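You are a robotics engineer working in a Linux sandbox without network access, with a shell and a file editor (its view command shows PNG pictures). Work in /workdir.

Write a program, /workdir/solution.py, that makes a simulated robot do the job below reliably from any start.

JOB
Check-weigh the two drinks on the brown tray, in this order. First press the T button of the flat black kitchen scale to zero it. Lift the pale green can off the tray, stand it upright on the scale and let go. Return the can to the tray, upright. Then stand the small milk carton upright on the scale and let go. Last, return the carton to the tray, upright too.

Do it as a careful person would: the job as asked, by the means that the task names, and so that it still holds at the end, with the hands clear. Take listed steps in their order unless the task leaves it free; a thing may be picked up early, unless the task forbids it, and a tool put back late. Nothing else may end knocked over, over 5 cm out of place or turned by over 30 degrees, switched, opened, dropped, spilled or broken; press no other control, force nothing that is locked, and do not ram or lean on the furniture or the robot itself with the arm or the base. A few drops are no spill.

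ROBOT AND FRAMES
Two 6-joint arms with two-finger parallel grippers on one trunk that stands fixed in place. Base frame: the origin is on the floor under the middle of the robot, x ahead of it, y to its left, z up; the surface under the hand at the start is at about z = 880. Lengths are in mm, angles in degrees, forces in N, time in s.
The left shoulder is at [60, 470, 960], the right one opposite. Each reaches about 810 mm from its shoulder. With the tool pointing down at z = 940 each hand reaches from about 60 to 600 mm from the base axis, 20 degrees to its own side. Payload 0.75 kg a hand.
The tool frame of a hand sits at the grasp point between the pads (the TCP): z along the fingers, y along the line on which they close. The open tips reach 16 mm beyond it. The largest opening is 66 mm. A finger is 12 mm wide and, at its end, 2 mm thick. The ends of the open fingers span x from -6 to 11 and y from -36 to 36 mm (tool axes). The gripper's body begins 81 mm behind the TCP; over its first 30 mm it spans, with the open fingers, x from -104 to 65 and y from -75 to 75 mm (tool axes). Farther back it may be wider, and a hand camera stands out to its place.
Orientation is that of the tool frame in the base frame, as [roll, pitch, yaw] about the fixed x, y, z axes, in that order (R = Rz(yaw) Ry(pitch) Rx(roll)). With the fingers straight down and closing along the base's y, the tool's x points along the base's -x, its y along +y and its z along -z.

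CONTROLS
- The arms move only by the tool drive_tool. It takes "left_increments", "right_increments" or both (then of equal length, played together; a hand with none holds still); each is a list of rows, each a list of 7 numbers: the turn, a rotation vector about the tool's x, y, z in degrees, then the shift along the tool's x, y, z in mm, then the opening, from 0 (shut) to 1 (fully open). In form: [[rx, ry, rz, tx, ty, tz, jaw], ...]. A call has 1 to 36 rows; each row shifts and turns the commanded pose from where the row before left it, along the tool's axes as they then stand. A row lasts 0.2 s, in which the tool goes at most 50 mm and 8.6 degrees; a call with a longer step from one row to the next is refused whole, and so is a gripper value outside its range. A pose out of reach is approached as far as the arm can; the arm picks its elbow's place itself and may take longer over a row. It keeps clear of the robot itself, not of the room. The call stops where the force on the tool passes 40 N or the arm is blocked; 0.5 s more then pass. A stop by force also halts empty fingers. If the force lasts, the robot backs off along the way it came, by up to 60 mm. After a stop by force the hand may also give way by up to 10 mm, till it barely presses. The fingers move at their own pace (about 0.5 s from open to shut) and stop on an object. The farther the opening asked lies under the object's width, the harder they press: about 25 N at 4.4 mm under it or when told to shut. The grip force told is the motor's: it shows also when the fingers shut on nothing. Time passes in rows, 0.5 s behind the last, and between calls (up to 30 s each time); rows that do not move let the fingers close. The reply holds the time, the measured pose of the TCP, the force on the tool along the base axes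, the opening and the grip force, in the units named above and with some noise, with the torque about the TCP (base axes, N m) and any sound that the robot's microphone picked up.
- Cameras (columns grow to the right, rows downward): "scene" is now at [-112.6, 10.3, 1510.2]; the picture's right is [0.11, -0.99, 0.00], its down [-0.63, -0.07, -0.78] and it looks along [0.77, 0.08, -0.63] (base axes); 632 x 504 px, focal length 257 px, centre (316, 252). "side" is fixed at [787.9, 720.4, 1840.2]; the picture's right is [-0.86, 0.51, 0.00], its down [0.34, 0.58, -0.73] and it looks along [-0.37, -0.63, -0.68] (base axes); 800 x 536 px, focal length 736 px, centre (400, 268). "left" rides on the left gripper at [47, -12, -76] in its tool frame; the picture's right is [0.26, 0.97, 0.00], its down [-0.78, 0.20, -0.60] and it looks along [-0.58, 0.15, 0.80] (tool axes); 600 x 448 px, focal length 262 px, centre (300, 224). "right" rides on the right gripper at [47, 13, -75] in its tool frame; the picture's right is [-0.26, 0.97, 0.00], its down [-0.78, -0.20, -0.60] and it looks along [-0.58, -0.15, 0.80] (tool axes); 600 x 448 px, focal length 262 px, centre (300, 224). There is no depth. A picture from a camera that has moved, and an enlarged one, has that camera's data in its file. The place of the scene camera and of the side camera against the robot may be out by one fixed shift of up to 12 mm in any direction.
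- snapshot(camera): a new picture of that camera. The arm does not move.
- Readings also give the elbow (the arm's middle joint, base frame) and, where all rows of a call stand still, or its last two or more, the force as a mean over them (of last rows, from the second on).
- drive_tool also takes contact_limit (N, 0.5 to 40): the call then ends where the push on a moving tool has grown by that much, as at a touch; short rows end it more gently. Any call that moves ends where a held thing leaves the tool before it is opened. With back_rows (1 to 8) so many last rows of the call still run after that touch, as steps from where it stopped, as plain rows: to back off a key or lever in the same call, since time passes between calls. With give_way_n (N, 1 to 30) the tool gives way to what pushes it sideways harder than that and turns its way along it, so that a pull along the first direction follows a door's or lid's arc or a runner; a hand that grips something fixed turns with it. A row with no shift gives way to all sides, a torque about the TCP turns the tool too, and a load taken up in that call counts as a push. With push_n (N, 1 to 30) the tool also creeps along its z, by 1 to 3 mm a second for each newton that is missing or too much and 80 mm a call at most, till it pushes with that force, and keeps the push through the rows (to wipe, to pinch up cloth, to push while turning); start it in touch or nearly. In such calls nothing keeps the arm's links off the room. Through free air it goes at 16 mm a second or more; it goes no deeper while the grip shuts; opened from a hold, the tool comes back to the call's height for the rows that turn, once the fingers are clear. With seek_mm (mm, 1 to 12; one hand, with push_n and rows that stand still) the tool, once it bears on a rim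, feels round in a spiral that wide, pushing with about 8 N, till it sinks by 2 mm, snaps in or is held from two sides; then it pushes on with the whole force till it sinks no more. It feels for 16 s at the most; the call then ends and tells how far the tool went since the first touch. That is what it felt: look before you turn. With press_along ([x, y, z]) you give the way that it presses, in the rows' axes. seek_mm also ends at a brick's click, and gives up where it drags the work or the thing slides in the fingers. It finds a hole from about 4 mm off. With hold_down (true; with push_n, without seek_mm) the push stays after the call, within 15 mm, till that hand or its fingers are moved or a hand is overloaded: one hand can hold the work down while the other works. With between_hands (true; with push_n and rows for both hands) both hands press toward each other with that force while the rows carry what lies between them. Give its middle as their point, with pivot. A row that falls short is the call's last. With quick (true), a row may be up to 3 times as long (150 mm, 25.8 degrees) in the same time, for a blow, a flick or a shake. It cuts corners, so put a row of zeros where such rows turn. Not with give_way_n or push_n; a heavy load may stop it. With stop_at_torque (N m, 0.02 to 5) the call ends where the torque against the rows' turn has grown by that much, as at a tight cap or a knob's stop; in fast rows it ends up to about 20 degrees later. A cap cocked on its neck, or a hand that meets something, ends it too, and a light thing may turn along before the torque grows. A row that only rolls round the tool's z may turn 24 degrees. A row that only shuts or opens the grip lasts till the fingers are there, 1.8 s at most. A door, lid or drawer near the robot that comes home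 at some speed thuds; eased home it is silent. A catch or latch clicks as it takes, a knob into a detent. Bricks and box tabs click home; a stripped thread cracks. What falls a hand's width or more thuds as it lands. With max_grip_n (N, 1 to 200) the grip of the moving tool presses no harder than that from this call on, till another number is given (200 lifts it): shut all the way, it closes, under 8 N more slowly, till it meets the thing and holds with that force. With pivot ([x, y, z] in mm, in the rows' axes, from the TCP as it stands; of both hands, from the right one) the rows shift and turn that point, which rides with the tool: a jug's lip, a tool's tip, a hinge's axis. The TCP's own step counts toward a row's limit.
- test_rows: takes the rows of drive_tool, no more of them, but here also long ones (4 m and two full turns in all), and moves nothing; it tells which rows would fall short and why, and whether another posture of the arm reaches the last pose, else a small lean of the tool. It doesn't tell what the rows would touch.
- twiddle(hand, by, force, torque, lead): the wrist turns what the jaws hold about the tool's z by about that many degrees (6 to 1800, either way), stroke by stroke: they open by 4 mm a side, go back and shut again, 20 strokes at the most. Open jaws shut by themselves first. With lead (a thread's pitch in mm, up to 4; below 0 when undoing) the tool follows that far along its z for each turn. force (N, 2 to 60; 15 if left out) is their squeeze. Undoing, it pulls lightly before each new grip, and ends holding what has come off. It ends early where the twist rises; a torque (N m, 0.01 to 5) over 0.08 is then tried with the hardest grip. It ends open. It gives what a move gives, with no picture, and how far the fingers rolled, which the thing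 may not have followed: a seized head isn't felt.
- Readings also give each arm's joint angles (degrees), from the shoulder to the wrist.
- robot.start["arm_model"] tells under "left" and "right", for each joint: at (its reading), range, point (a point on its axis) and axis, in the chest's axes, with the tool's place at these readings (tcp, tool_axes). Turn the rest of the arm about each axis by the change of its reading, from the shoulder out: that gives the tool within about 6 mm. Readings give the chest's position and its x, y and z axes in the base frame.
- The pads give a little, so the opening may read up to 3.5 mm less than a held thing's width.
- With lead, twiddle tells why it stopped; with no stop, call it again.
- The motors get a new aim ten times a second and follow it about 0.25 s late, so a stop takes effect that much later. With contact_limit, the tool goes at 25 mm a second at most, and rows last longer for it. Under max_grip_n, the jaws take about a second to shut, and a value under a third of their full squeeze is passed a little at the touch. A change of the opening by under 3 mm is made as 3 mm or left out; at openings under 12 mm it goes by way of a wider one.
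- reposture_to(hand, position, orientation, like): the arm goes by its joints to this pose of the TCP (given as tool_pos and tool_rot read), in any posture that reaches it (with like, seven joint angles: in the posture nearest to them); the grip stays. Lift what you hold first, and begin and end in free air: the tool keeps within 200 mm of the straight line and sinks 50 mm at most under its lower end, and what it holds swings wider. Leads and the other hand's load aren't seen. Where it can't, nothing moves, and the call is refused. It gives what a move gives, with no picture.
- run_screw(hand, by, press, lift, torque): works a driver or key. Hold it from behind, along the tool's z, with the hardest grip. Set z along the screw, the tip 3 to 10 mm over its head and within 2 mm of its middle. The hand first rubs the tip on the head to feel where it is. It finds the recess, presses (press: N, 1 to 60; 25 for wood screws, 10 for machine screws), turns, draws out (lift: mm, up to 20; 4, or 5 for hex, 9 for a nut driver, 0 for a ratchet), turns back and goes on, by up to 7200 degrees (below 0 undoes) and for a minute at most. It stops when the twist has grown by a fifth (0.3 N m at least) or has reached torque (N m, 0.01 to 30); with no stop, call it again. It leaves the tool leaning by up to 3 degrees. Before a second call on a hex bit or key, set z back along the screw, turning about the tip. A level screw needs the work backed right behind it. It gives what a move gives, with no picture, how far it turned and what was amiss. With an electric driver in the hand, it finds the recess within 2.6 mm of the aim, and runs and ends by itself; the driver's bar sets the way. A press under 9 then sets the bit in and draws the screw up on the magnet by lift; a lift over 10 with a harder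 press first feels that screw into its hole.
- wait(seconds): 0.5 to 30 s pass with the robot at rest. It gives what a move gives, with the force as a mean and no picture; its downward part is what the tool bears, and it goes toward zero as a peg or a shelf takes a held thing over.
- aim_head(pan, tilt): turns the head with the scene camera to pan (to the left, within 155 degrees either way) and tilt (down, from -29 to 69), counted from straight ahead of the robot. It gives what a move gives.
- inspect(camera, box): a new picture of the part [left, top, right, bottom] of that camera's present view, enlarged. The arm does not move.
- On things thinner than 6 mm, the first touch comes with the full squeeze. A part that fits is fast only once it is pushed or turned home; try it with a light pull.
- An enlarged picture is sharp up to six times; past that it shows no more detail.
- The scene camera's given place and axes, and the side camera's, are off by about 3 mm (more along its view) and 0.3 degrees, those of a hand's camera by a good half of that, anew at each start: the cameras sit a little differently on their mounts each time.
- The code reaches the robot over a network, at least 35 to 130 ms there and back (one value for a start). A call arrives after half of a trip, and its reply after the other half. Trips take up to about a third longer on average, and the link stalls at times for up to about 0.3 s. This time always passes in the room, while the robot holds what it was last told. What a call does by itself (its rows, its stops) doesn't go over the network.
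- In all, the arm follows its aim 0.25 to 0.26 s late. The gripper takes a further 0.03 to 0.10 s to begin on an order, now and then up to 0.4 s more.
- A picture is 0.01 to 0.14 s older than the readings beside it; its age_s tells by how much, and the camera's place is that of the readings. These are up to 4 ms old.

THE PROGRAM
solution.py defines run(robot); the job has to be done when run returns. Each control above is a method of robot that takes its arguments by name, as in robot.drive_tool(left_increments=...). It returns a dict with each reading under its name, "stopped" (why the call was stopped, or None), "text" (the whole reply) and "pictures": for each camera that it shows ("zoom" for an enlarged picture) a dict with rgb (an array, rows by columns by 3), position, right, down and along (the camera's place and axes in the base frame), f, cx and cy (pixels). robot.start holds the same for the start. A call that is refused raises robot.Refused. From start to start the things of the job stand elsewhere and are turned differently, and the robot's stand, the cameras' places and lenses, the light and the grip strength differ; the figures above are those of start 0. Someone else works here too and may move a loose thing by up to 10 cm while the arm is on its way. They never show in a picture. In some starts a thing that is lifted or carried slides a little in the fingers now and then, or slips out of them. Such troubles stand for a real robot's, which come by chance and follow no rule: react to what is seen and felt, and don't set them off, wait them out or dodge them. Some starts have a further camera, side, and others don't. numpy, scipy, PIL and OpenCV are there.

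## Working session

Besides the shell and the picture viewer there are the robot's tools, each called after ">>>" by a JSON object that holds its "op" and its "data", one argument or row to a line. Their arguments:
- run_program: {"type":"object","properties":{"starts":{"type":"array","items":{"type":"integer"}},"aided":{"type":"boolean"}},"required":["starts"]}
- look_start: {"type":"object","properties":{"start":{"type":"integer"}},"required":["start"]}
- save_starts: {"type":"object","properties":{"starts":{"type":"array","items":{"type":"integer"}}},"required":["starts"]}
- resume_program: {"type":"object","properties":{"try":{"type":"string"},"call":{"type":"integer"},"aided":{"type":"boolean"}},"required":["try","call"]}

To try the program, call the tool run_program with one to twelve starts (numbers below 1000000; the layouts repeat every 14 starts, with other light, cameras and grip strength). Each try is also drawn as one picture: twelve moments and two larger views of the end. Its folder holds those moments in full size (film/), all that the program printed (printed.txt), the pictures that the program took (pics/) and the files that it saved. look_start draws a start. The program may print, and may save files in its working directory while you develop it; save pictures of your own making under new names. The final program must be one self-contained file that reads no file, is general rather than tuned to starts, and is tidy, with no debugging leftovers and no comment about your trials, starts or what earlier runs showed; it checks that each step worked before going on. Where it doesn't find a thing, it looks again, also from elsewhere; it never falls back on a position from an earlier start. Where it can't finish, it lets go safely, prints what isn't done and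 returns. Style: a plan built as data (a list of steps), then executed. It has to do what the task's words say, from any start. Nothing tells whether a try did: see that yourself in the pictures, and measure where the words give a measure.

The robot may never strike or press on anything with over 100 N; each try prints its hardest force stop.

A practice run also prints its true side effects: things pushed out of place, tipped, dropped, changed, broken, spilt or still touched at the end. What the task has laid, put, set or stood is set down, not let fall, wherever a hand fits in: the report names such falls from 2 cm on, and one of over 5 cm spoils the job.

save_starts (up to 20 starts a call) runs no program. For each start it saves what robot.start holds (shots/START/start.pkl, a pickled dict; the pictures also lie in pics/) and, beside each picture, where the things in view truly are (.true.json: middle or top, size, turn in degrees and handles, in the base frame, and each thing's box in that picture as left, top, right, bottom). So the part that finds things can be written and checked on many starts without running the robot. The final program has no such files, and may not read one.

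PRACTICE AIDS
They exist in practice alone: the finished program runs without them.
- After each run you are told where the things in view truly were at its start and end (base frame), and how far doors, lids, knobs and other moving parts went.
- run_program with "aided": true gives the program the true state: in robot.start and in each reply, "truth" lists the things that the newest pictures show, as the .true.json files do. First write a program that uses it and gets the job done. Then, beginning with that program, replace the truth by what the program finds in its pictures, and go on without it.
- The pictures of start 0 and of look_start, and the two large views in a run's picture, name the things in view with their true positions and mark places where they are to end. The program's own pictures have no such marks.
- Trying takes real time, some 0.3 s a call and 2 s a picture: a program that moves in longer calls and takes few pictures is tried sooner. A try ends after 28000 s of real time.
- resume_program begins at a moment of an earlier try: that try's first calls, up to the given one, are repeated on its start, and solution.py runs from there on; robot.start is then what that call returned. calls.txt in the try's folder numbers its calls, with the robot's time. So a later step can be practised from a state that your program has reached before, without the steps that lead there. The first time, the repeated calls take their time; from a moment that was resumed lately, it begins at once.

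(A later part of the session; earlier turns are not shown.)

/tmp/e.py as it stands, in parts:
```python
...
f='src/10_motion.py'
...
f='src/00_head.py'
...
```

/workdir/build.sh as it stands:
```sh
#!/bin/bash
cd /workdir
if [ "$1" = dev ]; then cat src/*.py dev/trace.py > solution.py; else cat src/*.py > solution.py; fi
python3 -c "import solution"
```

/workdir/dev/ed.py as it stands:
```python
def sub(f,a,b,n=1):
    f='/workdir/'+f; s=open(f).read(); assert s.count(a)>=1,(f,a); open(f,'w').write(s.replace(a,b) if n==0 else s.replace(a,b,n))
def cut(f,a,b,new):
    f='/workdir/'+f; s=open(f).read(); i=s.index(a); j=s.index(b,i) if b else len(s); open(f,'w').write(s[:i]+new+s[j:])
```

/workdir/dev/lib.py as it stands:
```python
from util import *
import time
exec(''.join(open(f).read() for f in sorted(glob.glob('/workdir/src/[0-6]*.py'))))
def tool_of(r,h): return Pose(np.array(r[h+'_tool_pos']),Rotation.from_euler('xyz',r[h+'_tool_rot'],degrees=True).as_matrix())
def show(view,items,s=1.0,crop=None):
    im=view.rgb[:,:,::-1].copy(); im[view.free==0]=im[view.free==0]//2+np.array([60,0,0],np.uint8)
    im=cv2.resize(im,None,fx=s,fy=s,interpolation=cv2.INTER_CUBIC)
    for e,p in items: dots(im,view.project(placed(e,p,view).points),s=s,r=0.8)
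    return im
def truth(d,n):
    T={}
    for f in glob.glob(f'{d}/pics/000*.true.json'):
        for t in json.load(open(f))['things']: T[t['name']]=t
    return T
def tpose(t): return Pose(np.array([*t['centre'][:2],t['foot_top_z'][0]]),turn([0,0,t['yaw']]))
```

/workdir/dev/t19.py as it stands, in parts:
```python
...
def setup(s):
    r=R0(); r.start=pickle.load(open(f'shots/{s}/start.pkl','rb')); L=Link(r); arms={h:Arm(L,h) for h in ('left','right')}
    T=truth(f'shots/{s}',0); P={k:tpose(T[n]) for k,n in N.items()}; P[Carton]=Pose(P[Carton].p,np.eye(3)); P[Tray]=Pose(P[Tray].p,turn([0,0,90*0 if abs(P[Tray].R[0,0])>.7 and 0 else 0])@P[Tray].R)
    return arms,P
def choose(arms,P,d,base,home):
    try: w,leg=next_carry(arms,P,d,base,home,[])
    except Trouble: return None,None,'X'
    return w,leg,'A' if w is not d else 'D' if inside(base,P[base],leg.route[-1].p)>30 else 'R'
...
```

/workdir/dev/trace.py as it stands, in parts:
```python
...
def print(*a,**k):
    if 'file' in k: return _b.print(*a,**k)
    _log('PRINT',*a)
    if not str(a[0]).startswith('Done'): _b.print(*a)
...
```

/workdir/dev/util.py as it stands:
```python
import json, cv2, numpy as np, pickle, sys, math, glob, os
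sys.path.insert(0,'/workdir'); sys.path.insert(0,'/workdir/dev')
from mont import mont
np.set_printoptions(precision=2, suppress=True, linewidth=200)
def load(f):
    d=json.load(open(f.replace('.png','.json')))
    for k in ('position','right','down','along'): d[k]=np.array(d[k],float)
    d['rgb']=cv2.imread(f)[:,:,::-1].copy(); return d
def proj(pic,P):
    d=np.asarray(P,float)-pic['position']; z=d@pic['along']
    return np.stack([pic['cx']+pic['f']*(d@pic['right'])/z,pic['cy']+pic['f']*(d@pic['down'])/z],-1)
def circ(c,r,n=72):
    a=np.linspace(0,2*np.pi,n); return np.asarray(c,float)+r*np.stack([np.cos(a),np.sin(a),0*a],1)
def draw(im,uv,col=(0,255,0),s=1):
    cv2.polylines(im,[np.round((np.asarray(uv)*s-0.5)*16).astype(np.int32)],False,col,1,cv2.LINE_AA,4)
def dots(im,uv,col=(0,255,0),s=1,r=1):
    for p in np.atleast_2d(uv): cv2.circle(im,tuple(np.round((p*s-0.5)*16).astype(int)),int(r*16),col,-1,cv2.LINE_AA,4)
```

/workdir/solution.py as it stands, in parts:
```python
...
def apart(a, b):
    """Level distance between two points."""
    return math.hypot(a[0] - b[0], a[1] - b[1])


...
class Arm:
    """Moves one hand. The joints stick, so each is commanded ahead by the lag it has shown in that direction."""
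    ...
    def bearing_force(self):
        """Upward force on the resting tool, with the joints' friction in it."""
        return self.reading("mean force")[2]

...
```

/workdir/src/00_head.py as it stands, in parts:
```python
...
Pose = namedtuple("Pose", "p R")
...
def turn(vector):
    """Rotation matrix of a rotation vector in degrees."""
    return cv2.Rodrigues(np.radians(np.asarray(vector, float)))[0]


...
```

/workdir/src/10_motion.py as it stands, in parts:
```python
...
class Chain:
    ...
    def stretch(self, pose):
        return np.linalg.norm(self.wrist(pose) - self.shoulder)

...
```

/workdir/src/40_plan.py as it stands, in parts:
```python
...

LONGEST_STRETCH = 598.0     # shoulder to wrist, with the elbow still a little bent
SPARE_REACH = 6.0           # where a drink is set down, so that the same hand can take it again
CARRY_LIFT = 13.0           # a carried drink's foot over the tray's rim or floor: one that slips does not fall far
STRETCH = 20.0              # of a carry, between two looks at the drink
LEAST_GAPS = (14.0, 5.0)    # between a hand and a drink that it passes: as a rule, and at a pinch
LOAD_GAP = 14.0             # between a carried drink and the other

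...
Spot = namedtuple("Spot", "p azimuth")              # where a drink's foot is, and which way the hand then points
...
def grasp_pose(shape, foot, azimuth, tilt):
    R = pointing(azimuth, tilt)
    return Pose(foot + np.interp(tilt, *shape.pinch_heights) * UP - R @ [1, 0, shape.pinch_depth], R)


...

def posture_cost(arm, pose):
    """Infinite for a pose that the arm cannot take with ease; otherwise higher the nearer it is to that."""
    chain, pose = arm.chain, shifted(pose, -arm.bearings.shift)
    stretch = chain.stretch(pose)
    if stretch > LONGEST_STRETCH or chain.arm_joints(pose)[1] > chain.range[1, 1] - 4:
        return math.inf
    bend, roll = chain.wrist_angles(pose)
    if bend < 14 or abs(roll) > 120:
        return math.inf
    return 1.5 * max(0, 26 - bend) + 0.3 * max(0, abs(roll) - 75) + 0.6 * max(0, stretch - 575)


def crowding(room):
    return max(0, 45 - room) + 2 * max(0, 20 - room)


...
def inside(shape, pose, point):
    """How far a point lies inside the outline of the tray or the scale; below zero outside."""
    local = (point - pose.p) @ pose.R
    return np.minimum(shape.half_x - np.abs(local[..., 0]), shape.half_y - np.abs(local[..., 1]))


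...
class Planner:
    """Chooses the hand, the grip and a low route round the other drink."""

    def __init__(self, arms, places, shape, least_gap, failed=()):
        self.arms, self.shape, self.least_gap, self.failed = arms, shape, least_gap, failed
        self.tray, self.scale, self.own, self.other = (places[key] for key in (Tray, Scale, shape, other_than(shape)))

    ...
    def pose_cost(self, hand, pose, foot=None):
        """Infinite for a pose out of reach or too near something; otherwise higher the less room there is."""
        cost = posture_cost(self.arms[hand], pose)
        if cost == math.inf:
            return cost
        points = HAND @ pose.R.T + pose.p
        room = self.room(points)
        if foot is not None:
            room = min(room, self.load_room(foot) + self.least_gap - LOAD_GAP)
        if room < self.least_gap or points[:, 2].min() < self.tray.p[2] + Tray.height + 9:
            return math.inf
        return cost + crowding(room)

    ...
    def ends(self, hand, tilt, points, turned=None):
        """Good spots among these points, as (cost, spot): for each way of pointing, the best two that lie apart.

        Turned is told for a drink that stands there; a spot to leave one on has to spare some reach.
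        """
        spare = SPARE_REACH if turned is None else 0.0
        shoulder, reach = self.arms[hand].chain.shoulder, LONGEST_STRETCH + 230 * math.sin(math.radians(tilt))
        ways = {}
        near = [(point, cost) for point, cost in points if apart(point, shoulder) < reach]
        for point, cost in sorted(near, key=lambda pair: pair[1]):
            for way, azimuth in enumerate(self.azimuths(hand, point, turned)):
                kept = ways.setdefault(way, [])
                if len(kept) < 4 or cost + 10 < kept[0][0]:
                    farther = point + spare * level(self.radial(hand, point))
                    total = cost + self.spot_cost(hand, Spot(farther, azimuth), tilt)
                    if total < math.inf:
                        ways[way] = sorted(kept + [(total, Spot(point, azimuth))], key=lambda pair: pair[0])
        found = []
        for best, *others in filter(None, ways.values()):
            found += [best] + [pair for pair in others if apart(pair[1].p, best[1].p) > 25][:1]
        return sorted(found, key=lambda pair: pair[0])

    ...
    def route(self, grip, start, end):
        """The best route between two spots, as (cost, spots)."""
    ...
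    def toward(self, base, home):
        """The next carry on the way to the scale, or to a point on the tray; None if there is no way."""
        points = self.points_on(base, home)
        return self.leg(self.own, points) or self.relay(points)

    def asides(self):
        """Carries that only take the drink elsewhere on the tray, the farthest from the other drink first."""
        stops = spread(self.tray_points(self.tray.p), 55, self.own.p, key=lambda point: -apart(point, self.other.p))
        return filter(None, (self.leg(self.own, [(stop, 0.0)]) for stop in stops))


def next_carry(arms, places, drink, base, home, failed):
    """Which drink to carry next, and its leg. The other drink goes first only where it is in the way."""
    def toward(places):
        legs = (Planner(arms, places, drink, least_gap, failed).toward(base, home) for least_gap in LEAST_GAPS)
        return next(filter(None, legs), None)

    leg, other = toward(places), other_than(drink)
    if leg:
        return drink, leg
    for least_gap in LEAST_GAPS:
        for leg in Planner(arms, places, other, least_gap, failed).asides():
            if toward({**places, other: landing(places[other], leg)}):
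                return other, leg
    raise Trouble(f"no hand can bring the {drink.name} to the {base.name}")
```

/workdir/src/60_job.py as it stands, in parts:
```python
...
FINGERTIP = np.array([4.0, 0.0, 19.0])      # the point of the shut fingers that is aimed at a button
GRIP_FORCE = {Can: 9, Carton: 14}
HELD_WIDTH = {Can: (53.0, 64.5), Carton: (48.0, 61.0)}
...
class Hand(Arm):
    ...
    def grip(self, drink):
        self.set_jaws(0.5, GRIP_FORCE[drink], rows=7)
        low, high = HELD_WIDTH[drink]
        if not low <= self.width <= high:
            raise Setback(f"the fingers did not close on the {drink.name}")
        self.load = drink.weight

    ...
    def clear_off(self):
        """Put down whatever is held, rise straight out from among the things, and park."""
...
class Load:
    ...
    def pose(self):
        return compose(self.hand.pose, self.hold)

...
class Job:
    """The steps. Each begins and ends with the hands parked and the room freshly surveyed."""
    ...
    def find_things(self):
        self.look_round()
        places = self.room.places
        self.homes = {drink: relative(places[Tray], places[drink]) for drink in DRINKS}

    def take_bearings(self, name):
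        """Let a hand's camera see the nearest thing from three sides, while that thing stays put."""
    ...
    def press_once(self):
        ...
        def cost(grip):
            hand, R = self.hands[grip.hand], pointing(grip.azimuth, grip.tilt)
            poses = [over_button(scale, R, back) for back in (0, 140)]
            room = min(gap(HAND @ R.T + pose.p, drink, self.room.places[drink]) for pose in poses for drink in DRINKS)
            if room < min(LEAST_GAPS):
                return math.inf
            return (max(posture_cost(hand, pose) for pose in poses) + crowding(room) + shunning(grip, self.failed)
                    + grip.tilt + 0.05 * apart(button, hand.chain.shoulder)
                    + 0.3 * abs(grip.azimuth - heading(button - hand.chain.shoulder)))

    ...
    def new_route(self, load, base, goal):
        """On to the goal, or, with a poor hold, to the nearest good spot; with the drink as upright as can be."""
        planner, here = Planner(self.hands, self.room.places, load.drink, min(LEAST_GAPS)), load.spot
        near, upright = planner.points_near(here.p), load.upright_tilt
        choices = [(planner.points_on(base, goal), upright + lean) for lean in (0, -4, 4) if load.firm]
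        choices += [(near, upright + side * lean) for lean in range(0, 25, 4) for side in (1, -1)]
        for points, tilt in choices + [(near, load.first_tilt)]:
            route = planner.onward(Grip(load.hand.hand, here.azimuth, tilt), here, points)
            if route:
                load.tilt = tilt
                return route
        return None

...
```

```bash
cd /workdir && cat > dev/t34.py <<'E'
from t19 import *
import lib
def one(args):
    s,L=args; next_carry.__globals__['LONGEST_STRETCH']=L
    arms,P=setup(s); home={d:P[d].p for d in (Can,Carton)}; out=''
    for d,base in ((Can,Scale),(Can,Tray),(Carton,Scale),(Carton,Tray)):
        for k in range(4):
            w,leg,how=choose(arms,P,d,base,home[d]); out+=how
            if not leg: return s,L,out
            ch=arms[leg.grip.hand].chain; e=leg.route[-1]
            st=max(ch.stretch(f(w,*sp,leg.grip.tilt)) for sp in (Spot(P[w].p,leg.grip.azimuth),e) for f in (grasp_pose,hover_pose,look_pose))
            sl=max(ch.stretch(grasp_pose(w,*sp,leg.grip.tilt)) for sp in leg.route)
            out+='%s%d:%.0f/%.0f '%(leg.grip.hand[0],leg.grip.tilt,sl,st)
            P[w]=Pose(e.p,turn([0,0,e.azimuth-leg.grip.azimuth])@P[w].R)
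            if how in 'Dd': break
        out+='| '
    return s,L,out
with Pool(2) as p:
    for r in p.map(one,[(s,L) for s in range(14) for L in map(float,sys.argv[1:])],1): print(*r)
E
python3 dev/t34.py 598 586
```

```text
0 598.0 Dr48:572/588 | Dr55:560/572 | Dl55:555/569 | Dl48:575/590 | 
0 586.0 Dr55:560/572 | Dr48:554/568 | Dl55:555/569 | Dl55:555/569 | 
1 598.0 Dr62:581/591 | Dr55:569/578 | Dl48:555/571 | Dl48:555/571 | 
1 586.0 Dl55:566/579 | Dl55:566/579 | Dl48:555/571 | Dl48:555/571 | 
2 598.0 Dr62:581/591 | Dr55:568/578 | Dl62:577/589 | Dl62:577/589 | 
2 586.0 Dr68:575/585 | Dr55:568/578 | Dl62:563/575 | Dl62:563/575 | 
3 598.0 Dr40:557/575 | Dr48:538/555 | Dl55:562/576 | Dl55:562/576 | 
3 586.0 Dr40:557/575 | Dr48:538/555 | Dl55:562/576 | Dl55:562/576 | 
4 598.0 Dr62:581/591 | Dr55:568/578 | Dl48:558/574 | Dl48:558/574 | 
4 586.0 Dr68:575/585 | Dr55:568/578 | Dl48:558/574 | Dl48:558/574 | 
5 598.0 Dr55:560/572 | Dr55:560/572 | Dl55:557/571 | Dl55:557/571 | 
5 586.0 Dr55:560/572 | Dr48:554/568 | Dl48:553/569 | Dl48:553/569 | 
6 598.0 Dl74:577/588 | Dr55:580/590 | Dl62:579/591 | Dl62:579/591 | 
6 586.0 Rl48:511/528 Dr48:565/579 | Dr55:564/574 | Dl62:567/579 | Dl62:567/579 | 
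7 598.0 Dr40:557/575 | Dr48:535/551 | Dl62:576/588 | Dr40:549/563 | 
7 586.0 Dr40:557/575 | Dr48:535/551 | Rl48:440/454 Dr40:456/471 | Dr40:546/559 | 
8 598.0 Dr62:581/591 | Dr55:568/578 | Dl48:554/570 | Dl48:554/570 | 
8 586.0 Dl55:559/572 | Dl55:562/575 | Dl48:554/570 | Dl48:554/570 | 
9 598.0 Dr48:538/555 | Dr48:538/555 | Rl48:440/454 Dr40:456/471 | Dr48:546/562 | 
9 586.0 Dr48:538/555 | Dr48:538/555 | Rl48:440/454 Dr40:456/471 | Dr48:546/562 | 
10 598.0 Dl48:553/570 | Dl48:553/570 | Dl40:547/565 | Dl40:547/565 | 
10 586.0 Dl48:553/570 | Dl48:553/570 | Dl40:547/565 | Dl40:547/565 | 
11 598.0 Dr62:581/591 | Dr55:569/578 | Dl48:576/592 | Dl48:576/592 | 
11 586.0 Dr68:575/585 | Dr55:569/578 | Dl55:565/579 | Dl55:565/579 | 
12 598.0 Dl74:578/589 | Dr55:564/574 | Dl62:575/586 | Dl62:575/586 | 
12 586.0 Rl48:511/528 Dr48:565/579 | Dr55:564/574 | Dl62:559/571 | Dl62:559/571 | 
13 598.0 Dr40:557/575 | Dr48:538/555 | Rl48:440/454 Dr40:456/471 | Dr48:546/562 | 
13 586.0 Dr40:557/575 | Dr48:538/555 | Rl48:440/454 Dr40:456/471 | Dr48:546/562 | 
```

```bash
cd /workdir && python3 - <<'E'
import sys; sys.path.insert(0,'dev')
from ed import *
f='src/40_plan.py'
sub(f,'''LONGEST_STRETCH = 598.0     # shoulder to wrist, with the elbow still a little bent
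''','''# The room between a hand and a drink that it passes, and the reach from shoulder to wrist: as a rule, and at a pinch.
# The straighter the arm, the more force is read from its joints' friction, till that alone stops it.
Margins = namedtuple("Margins", "gap reach")
MARGINS = [Margins(14.0, 586.0), Margins(14.0, 598.0), Margins(5.0, 598.0)]
TIGHTEST = MARGINS[-1]

''')
sub(f,'''LEAST_GAPS = (14.0, 5.0)    # between a hand and a drink that it passes: as a rule, and at a pinch
''','')
sub(f,"def posture_cost(arm, pose):","def posture_cost(arm, pose, reach=TIGHTEST.reach):")
sub(f,"stretch > LONGEST_STRETCH or","stretch > reach or")
sub(f,'''shape, least_gap, failed=()):
        self.arms, self.shape, self.least_gap, self.failed = arms, shape, least_gap, failed''','''shape, margins, failed=()):
        self.arms, self.shape, self.margins, self.failed = arms, shape, margins, failed''')
sub(f,"cost = posture_cost(self.arms[hand], pose)","cost = posture_cost(self.arms[hand], pose, self.margins.reach)")
sub(f,"self.least_gap","self.margins.gap",0)
sub(f,"LONGEST_STRETCH + 230","self.margins.reach + 230")
sub(f,"least_gap, failed).toward(base, home) for least_gap in LEAST_GAPS)","margins, failed).toward(base, home) for margins in MARGINS)")
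sub(f,'''    for least_gap in LEAST_GAPS:
        for leg in Planner(arms, places, other, least_gap, failed).asides():''','''    for margins in MARGINS:
        for leg in Planner(arms, places, other, margins, failed).asides():''')
f='src/60_job.py'
sub(f,"if room < min(LEAST_GAPS):","if room < TIGHTEST.gap:")
sub(f,"load.drink, min(LEAST_GAPS)), load.spot","load.drink, TIGHTEST), load.spot")
sub(f,'''            return (max(posture_cost(hand, pose) for pose in poses) + crowding(room) + shunning(grip, self.failed)
                    + grip.tilt + 0.05 * apart(button, hand.chain.shoulder)
''','''            overhang = max(0.0, -inside(Scale, scale, poses[0].p + R @ HAND_BACK))      # anything may stand there
            return (max(posture_cost(hand, pose) for pose in poses) + crowding(room) + shunning(grip, self.failed)
                    + grip.tilt + overhang + 0.05 * apart(button, hand.chain.shoulder)
''')
sub(f,'''GRIP_FORCE =''','''HAND_BACK = np.array([-104.0, 0.0, -81.0])  # the point of the hand that juts out farthest over the fingers
GRIP_FORCE =''')
E
grep -n "LEAST_GAPS\|LONGEST_STRETCH\|least_gap" src/*.py dev/trace.py dev/t19.py
cat > dev/exp2.py <<'E'

def run(robot):
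    job=Job(robot); job.find_things(); job.take_bearings('right')
    global shunning
    for want in (44,34,44,34):
        shunning=lambda grip,failed:(0 if grip.tilt==want else 500)+(0 if grip.hand=='right' else 500)+sum(30 for o in done if o==grip)
        if 'done' not in locals(): done=[]
        n=job.link.clicks; f=[]
        _fo=Arm.sink
        def s(self,*a): _fo(self,*a); f.append('%.0f/%.0f%s'%(self.pose.p[2],self.bearing_force(),'*' if job.link.clicks>n else ''))
        Arm.sink=s; job.failed=Keep()
        try: job.press_once(); r='ok'
        except Setback as e: r=str(e)[:40]
        Arm.sink=_fo; done.append(job.failed[-1]); print(want,'az %.0f'%job.failed[-1].azimuth,r,*f)
        job.hands['right'].clear_off()
class Keep(list):
    def clear(self): pass
E
./build.sh && cat dev/exp2.py >> solution.py
```

```text
(no output)
```

>>> {"op": "run_program", "data": {
  "starts": [0,1,2,3,6,9],
  "aided": true
}}

```text
start 0: the program ran to its end; ended at 77 s after 47 calls; force stops 0; side effects: none; picture: runs/028_start0/film.png
truly, at the start (base frame, mm): kitchen scale tare button middle [359.0, -286.0, 899.0], slid to -0.0 (shut 0.0, open 2.0); empty soda can middle [480.0, 70.0, 945.0], turned -90.0 degrees; kitchen scale middle [375.0, -185.0, 889.0], turned -42.0 degrees; mess tray middle [480.0, 120.0, 890.0], turned 0.0 degrees; chocolate milk carton middle [480.0, 200.0, 933.0], turned -90.0 degrees
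truly, at the end (base frame, mm): kitchen scale tare button middle [408.0, -375.0, 899.0], slid to -0.0 (shut 0.0, open 2.0); empty soda can middle [480.0, 70.0, 945.0], turned -90.0 degrees; kitchen scale middle [421.0, -273.0, 889.0], turned -40.0 degrees; mess tray middle [480.0, 120.0, 890.0], turned 0.0 degrees; chocolate milk carton middle [480.0, 200.0, 933.0], turned -90.0 degrees; orange middle [366.0, -659.0, 921.0], turned -101.0 degrees; salad spinner crank middle [284.0, 750.0, 947.0], turned to 0.0 degrees (shut 0.0, open 360.0); orange middle [440.0, -678.0, 919.0], turned -52.0 degrees; orange middle [354.0, -735.0, 918.0], turned -39.0 degrees
truly, parts that move: kitchen scale tare button slides from 0 (shut) to 2 (open) mm: -0 at the start, -0 to -0 on the way, -0 at the end; salad spinner crank turns from 0 (shut) to 360 (open) degrees: 0 at the start, 0 to 0 on the way, 0 at the end; third island back left drawer slides from 0 (shut) to 260 (open) mm: 0 at the start, 0 to 0 on the way, 0 at the end
44 az 10 the right hand does not see the scale wh
34 az 10 the right hand does not see the scale wh
44 az 50 the right hand does not see the scale wh
34 az 50 the right hand does not see the scale wh

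start 1: the program ran to its end; ended at 77 s after 45 calls; force stops 0; side effects: none; picture: runs/028_start1/film.png
truly, at the start (base frame, mm): kitchen scale tare button middle [436.0, -251.0, 899.0], slid to -0.0 (shut 0.0, open 2.0); empty soda can middle [480.0, 120.0, 945.0], turned -90.0 degrees; kitchen scale middle [374.0, -170.0, 889.0], turned 5.0 degrees; mess tray middle [480.0, 170.0, 890.0], turned 0.0 degrees; chocolate milk carton middle [480.0, 250.0, 933.0], turned -90.0 degrees; orange middle [354.0, -685.0, 918.0], turned -39.0 degrees; orange middle [356.0, -782.0, 920.0], turned -171.0 degrees; orange middle [366.0, -610.0, 921.0], turned -101.0 degrees; orange middle [451.0, -708.0, 919.0], turned 135.0 degrees; orange crate middle [440.0, -770.0, 935.0], turned -94.0 degrees; orange middle [440.0, -628.0, 919.0], turned -52.0 degrees; orange middle [453.0, -780.0, 920.0], turned 53.0 degrees; orange middle [335.0, -854.0, 919.0], turned 124.0 degrees; orange middle [440.0, -865.0, 920.0], turned -141.0 degrees; orange middle [542.0, -617.0, 921.0], turned 125.0 degrees; orange middle [340.0, -941.0, 921.0], turned -107.0 degrees
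truly, at the end (base frame, mm): kitchen scale tare button middle [441.0, -321.0, 899.0], slid to -0.0 (shut 0.0, open 2.0); empty soda can middle [480.0, 120.0, 945.0], turned -90.0 degrees; kitchen scale middle [381.0, -238.0, 889.0], turned 3.0 degrees; mess tray middle [480.0, 170.0, 890.0], turned 0.0 degrees; chocolate milk carton middle [480.0, 250.0, 933.0], turned -90.0 degrees; orange middle [366.0, -610.0, 921.0], turned -101.0 degrees; orange middle [440.0, -628.0, 919.0], turned -52.0 degrees; orange middle [354.0, -685.0, 918.0], turned -39.0 degrees
truly, parts that move: kitchen scale tare button slides from 0 (shut) to 2 (open) mm: -0 at the start, -0 to -0 on the way, -0 at the end; third island back left drawer slides from 0 (shut) to 260 (open) mm: 0 at the start, 0 to 0 on the way, 0 at the end
44 az 9 the right hand does not see the scale wh
34 az 29 the right hand does not see the scale wh
44 az 49 the right hand does not see the scale wh
34 az 49 the right hand does not see the scale wh

start 2: the program ran to its end; ended at 83 s after 47 calls; force stops 0; side effects: none; picture: runs/028_start2/film.png
truly, at the start (base frame, mm): kitchen scale tare button middle [543.0, -273.0, 899.0], slid to -0.0 (shut 0.0, open 2.0); empty soda can middle [480.0, 120.0, 945.0], turned -90.0 degrees; kitchen scale middle [477.0, -195.0, 889.0], turned 8.0 degrees; mess tray middle [480.0, 170.0, 890.0], turned 0.0 degrees; chocolate milk carton middle [480.0, 250.0, 933.0], turned -90.0 degrees; orange middle [354.0, -685.0, 918.0], turned -39.0 degrees; orange middle [356.0, -782.0, 920.0], turned -171.0 degrees; orange middle [366.0, -609.0, 921.0], turned -101.0 degrees; orange middle [451.0, -708.0, 919.0], turned 135.0 degrees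; orange crate middle [440.0, -770.0, 935.0], turned -94.0 degrees; orange middle [336.0, -854.0, 919.0], turned 124.0 degrees; orange middle [453.0, -780.0, 920.0], turned 53.0 degrees; orange middle [440.0, -628.0, 919.0], turned -52.0 degrees; orange middle [440.0, -865.0, 920.0], turned -141.0 degrees; orange middle [340.0, -940.0, 921.0], turned -107.0 degrees; orange middle [543.0, -617.0, 921.0], turned 125.0 degrees
truly, at the end (base frame, mm): kitchen scale tare button middle [554.0, -199.0, 899.0], slid to -0.0 (shut 0.0, open 2.0); empty soda can middle [480.0, 120.0, 945.0], turned -90.0 degrees; kitchen scale middle [487.0, -122.0, 889.0], turned 8.0 degrees; mess tray middle [480.0, 170.0, 890.0], turned 0.0 degrees; chocolate milk carton middle [480.0, 250.0, 933.0], turned -90.0 degrees; orange middle [366.0, -609.0, 921.0], turned -101.0 degrees; orange middle [440.0, -628.0, 919.0], turned -52.0 degrees; orange middle [354.0, -685.0, 918.0], turned -39.0 degrees
truly, parts that move: kitchen scale tare button slides from 0 (shut) to 2 (open) mm: -0 at the start, -0 to -0 on the way, -0 at the end; bread bin lid turns from 0 (shut) to 78 (open) degrees: -0 at the start, -0 to -0 on the way, -0 at the end; third island back left drawer slides from 0 (shut) to 260 (open) mm: 0 at the start, 0 to 0 on the way, 0 at the end
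44 az 2 the right hand does not see the scale wh
34 az 22 the right hand does not see the scale wh
44 az 42 the right hand does not see the scale wh
34 az 42 the right hand does not see the scale wh

start 3: the program ran to its end; ended at 151 s after 88 calls; force stops 0; side effects: none; picture: runs/028_start3/film.png
truly, at the start (base frame, mm): kitchen scale tare button middle [463.0, -124.0, 899.0], slid to -0.0 (shut 0.0, open 2.0); empty soda can middle [480.0, 20.0, 945.0], turned -90.0 degrees; kitchen scale middle [384.0, -189.0, 889.0], turned 97.0 degrees; mess tray middle [480.0, 70.0, 890.0], turned 0.0 degrees; chocolate milk carton middle [480.0, 150.0, 933.0], turned -90.0 degrees
truly, at the end (base frame, mm): kitchen scale tare button middle [463.0, -124.0, 899.0], slid to -0.0 (shut 0.0, open 2.0); empty soda can middle [480.0, 20.0, 945.0], turned -90.0 degrees; kitchen scale middle [384.0, -189.0, 889.0], turned 97.0 degrees; mess tray middle [480.0, 70.0, 890.0], turned 0.0 degrees; chocolate milk carton middle [480.0, 150.0, 933.0], turned -90.0 degrees; salad spinner crank middle [284.0, 700.0, 947.0], turned to 0.0 degrees (shut 0.0, open 360.0); orange middle [366.0, -709.0, 921.0], turned -101.0 degrees
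truly, parts that move: kitchen scale tare button slides from 0 (shut) to 2 (open) mm: -0 at the start, -0 to 2 on the way, -0 at the end; salad spinner crank turns from 0 (shut) to 360 (open) degrees: 0 at the start, 0 to 0 on the way, 0 at the end
44 az 20 ok 924/5 921/4 921/6 919/6 918/7* 916/10*
34 az 40 ok 922/7 919/7 918/8* 917/14*
44 az 60 ok 923/5 923/7 921/6 919/6 917/7* 917/10*
34 az 60 ok 924/7 921/7 919/7 917/9* 917/14*

start 6: the program ran to its end; ended at 139 s after 84 calls; force stops 0; side effects: none; picture: runs/028_start6/film.png
truly, at the start (base frame, mm): kitchen scale tare button middle [386.0, -205.0, 899.0], slid to -0.0 (shut 0.0, open 2.0); empty soda can middle [530.0, 120.0, 945.0], turned -90.0 degrees; kitchen scale middle [483.0, -172.0, 889.0], turned -104.0 degrees; mess tray middle [530.0, 170.0, 890.0], turned 0.0 degrees; chocolate milk carton middle [530.0, 250.0, 933.0], turned -90.0 degrees
truly, at the end (base frame, mm): kitchen scale tare button middle [387.0, -205.0, 899.0], slid to -0.0 (shut 0.0, open 2.0); empty soda can middle [530.0, 120.0, 945.0], turned -90.0 degrees; kitchen scale middle [483.0, -172.0, 889.0], turned -104.0 degrees; mess tray middle [530.0, 170.0, 890.0], turned 0.0 degrees; chocolate milk carton middle [530.0, 250.0, 933.0], turned -90.0 degrees; orange middle [416.0, -610.0, 921.0], turned -101.0 degrees; orange middle [404.0, -685.0, 918.0], turned -39.0 degrees; orange middle [490.0, -628.0, 919.0], turned -52.0 degrees
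truly, parts that move: kitchen scale tare button slides from 0 (shut) to 2 (open) mm: -0 at the start, -0 to 2 on the way, -0 at the end; third island back left drawer slides from 0 (shut) to 260 (open) mm: 0 at the start, 0 to 0 on the way, 0 at the end; bread bin lid turns from 0 (shut) to 78 (open) degrees: -0 at the start, -0 to -0 on the way, -0 at the end
44 az 18 ok 923/5 921/5 920/6* 919/10*
34 az 38 ok 923/6 922/7 921/8* 921/16*
44 az -2 ok 925/6 922/6 920/7* 919/9*
34 az 18 ok 925/7 923/6 921/7* 920/12*

start 9: the program ran to its end; ended at 142 s after 84 calls; force stops 0; side effects: none; picture: runs/028_start9/film.png
truly, at the start (base frame, mm): kitchen scale tare button middle [410.0, -365.0, 899.0], slid to -0.0 (shut 0.0, open 2.0); empty soda can middle [480.0, 20.0, 945.0], turned -90.0 degrees; kitchen scale middle [387.0, -265.0, 889.0], turned -20.0 degrees; mess tray middle [480.0, 70.0, 890.0], turned 0.0 degrees; chocolate milk carton middle [480.0, 150.0, 933.0], turned -90.0 degrees
truly, at the end (base frame, mm): kitchen scale tare button middle [410.0, -365.0, 899.0], slid to -0.0 (shut 0.0, open 2.0); empty soda can middle [480.0, 20.0, 945.0], turned -90.0 degrees; kitchen scale middle [387.0, -265.0, 889.0], turned -20.0 degrees; mess tray middle [480.0, 70.0, 890.0], turned 0.0 degrees; chocolate milk carton middle [480.0, 150.0, 933.0], turned -90.0 degrees; salad spinner crank middle [284.0, 700.0, 947.0], turned to 0.0 degrees (shut 0.0, open 360.0); orange middle [366.0, -710.0, 921.0], turned -101.0 degrees; salad spinner lid middle [519.0, 700.0, 1140.0], turned to -0.0 degrees (shut 0.0, open 105.0)
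truly, parts that move: kitchen scale tare button slides from 0 (shut) to 2 (open) mm: -0 at the start, -0 to 2 on the way, -0 at the end; salad spinner lid turns from 0 (shut) to 105 (open) degrees: -0 at the start, -0 to -0 on the way, -0 at the end; salad spinner crank turns from 0 (shut) to 360 (open) degrees: 0 at the start, 0 to 0 on the way, 0 at the end; third island back left drawer slides from 0 (shut) to 260 (open) mm: 0 at the start, 0 to 0 on the way, 0 at the end; bread bin lid turns from 0 (shut) to 78 (open) degrees: -0 at the start, -0 to -0 on the way, -0 at the end
44 az -4 ok 925/3 924/5 922/6 920/7 919/7* 918/11*
34 az 36 ok 923/7 921/7 919/9* 918/16*
44 az 36 ok 921/6 919/7* 918/9*
34 az 16 ok 922/8 920/8 918/11* 918/18*
```

```bash
cd /workdir && ./build.sh dev && cat dev/summ.py | head -30
```

```text
import sys,re,glob
for d in sys.argv[1:]:
    L=open(d+'/trace.txt').read().split('\n'); out=[]; sc={}; tz=None; k=0; lows=[]; t0=0
    for l in L:
        m=re.search(r'take (\w+) (\w)\w+ az (\S+) (\d+)',l)
        if m: out.append(f'\n   {m[1]} {m[2]}{m[3]}/{m[4]}'); k=0
        m=re.search(r'sight \w+ (\w+) (\S+) (\S+) vs',l)
        if m and 'FAIL' not in l: sc.setdefault(m[1],[]).append(float(m[2]))
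        m=re.search(r'jaws \w+ 0.5 \d+ -> (\S+) \S+ at (\[.*?\])',l)
        if m and k==0: out.append(f' w{m[1]}')
        m=re.search(r'inhand \w+ (\w+) fit (\S+) low (\S+) lean (\S+) held \S+ (?:\| true low (\d+) tilt (\d+))? *w (\S+) (\S+)',l)
        if m:
            k+=1; sc.setdefault('in',[]).append(float(m[2]))
            if m[1]=='grasp': t0=float(l.split()[0])
            if m[1] in('SHIFT','REGRIP'): out.append(f' [{m[1]} k{k} t{float(l.split()[0])-t0:.0f} low {m[3]}/{m[5]} lean {m[4]}/{m[6]} w{m[7]}{" POOR" if "POOR" in l else ""}]')
        m=re.search(r'set down (\[.*?\]) az (\S+) tcp z (\S+) width (\S+)',l)
        if m: out.append(f' -> k{k}'); tz=float(m[3]); n=0
        m=re.search(r'sink z (\S+)',l)
        if m: z=float(m[1]); n=globals().get('n',0)+1
        if 'jaws' in l and '1.0 200' in l and tz: out.append(f' touch {z-tz:+.0f}/{n}'); tz=None
        if 'glance True' in l: out.append(' MOVED')
        if 'INJECT' in l: out.append(' INJ')
        if ('!!' in l and 'heard: click' not in l and 'so far' not in l) or 'FAIL' in l or ('PRINT' in l and 'Done' not in l): out.append('\n      *** '+l[:130])
    print(d[5:],L[-2][:10],{k:min(v) for k,v in sc.items()},'clicks',sum('heard: click' in l for l in L),''.join(out))
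```

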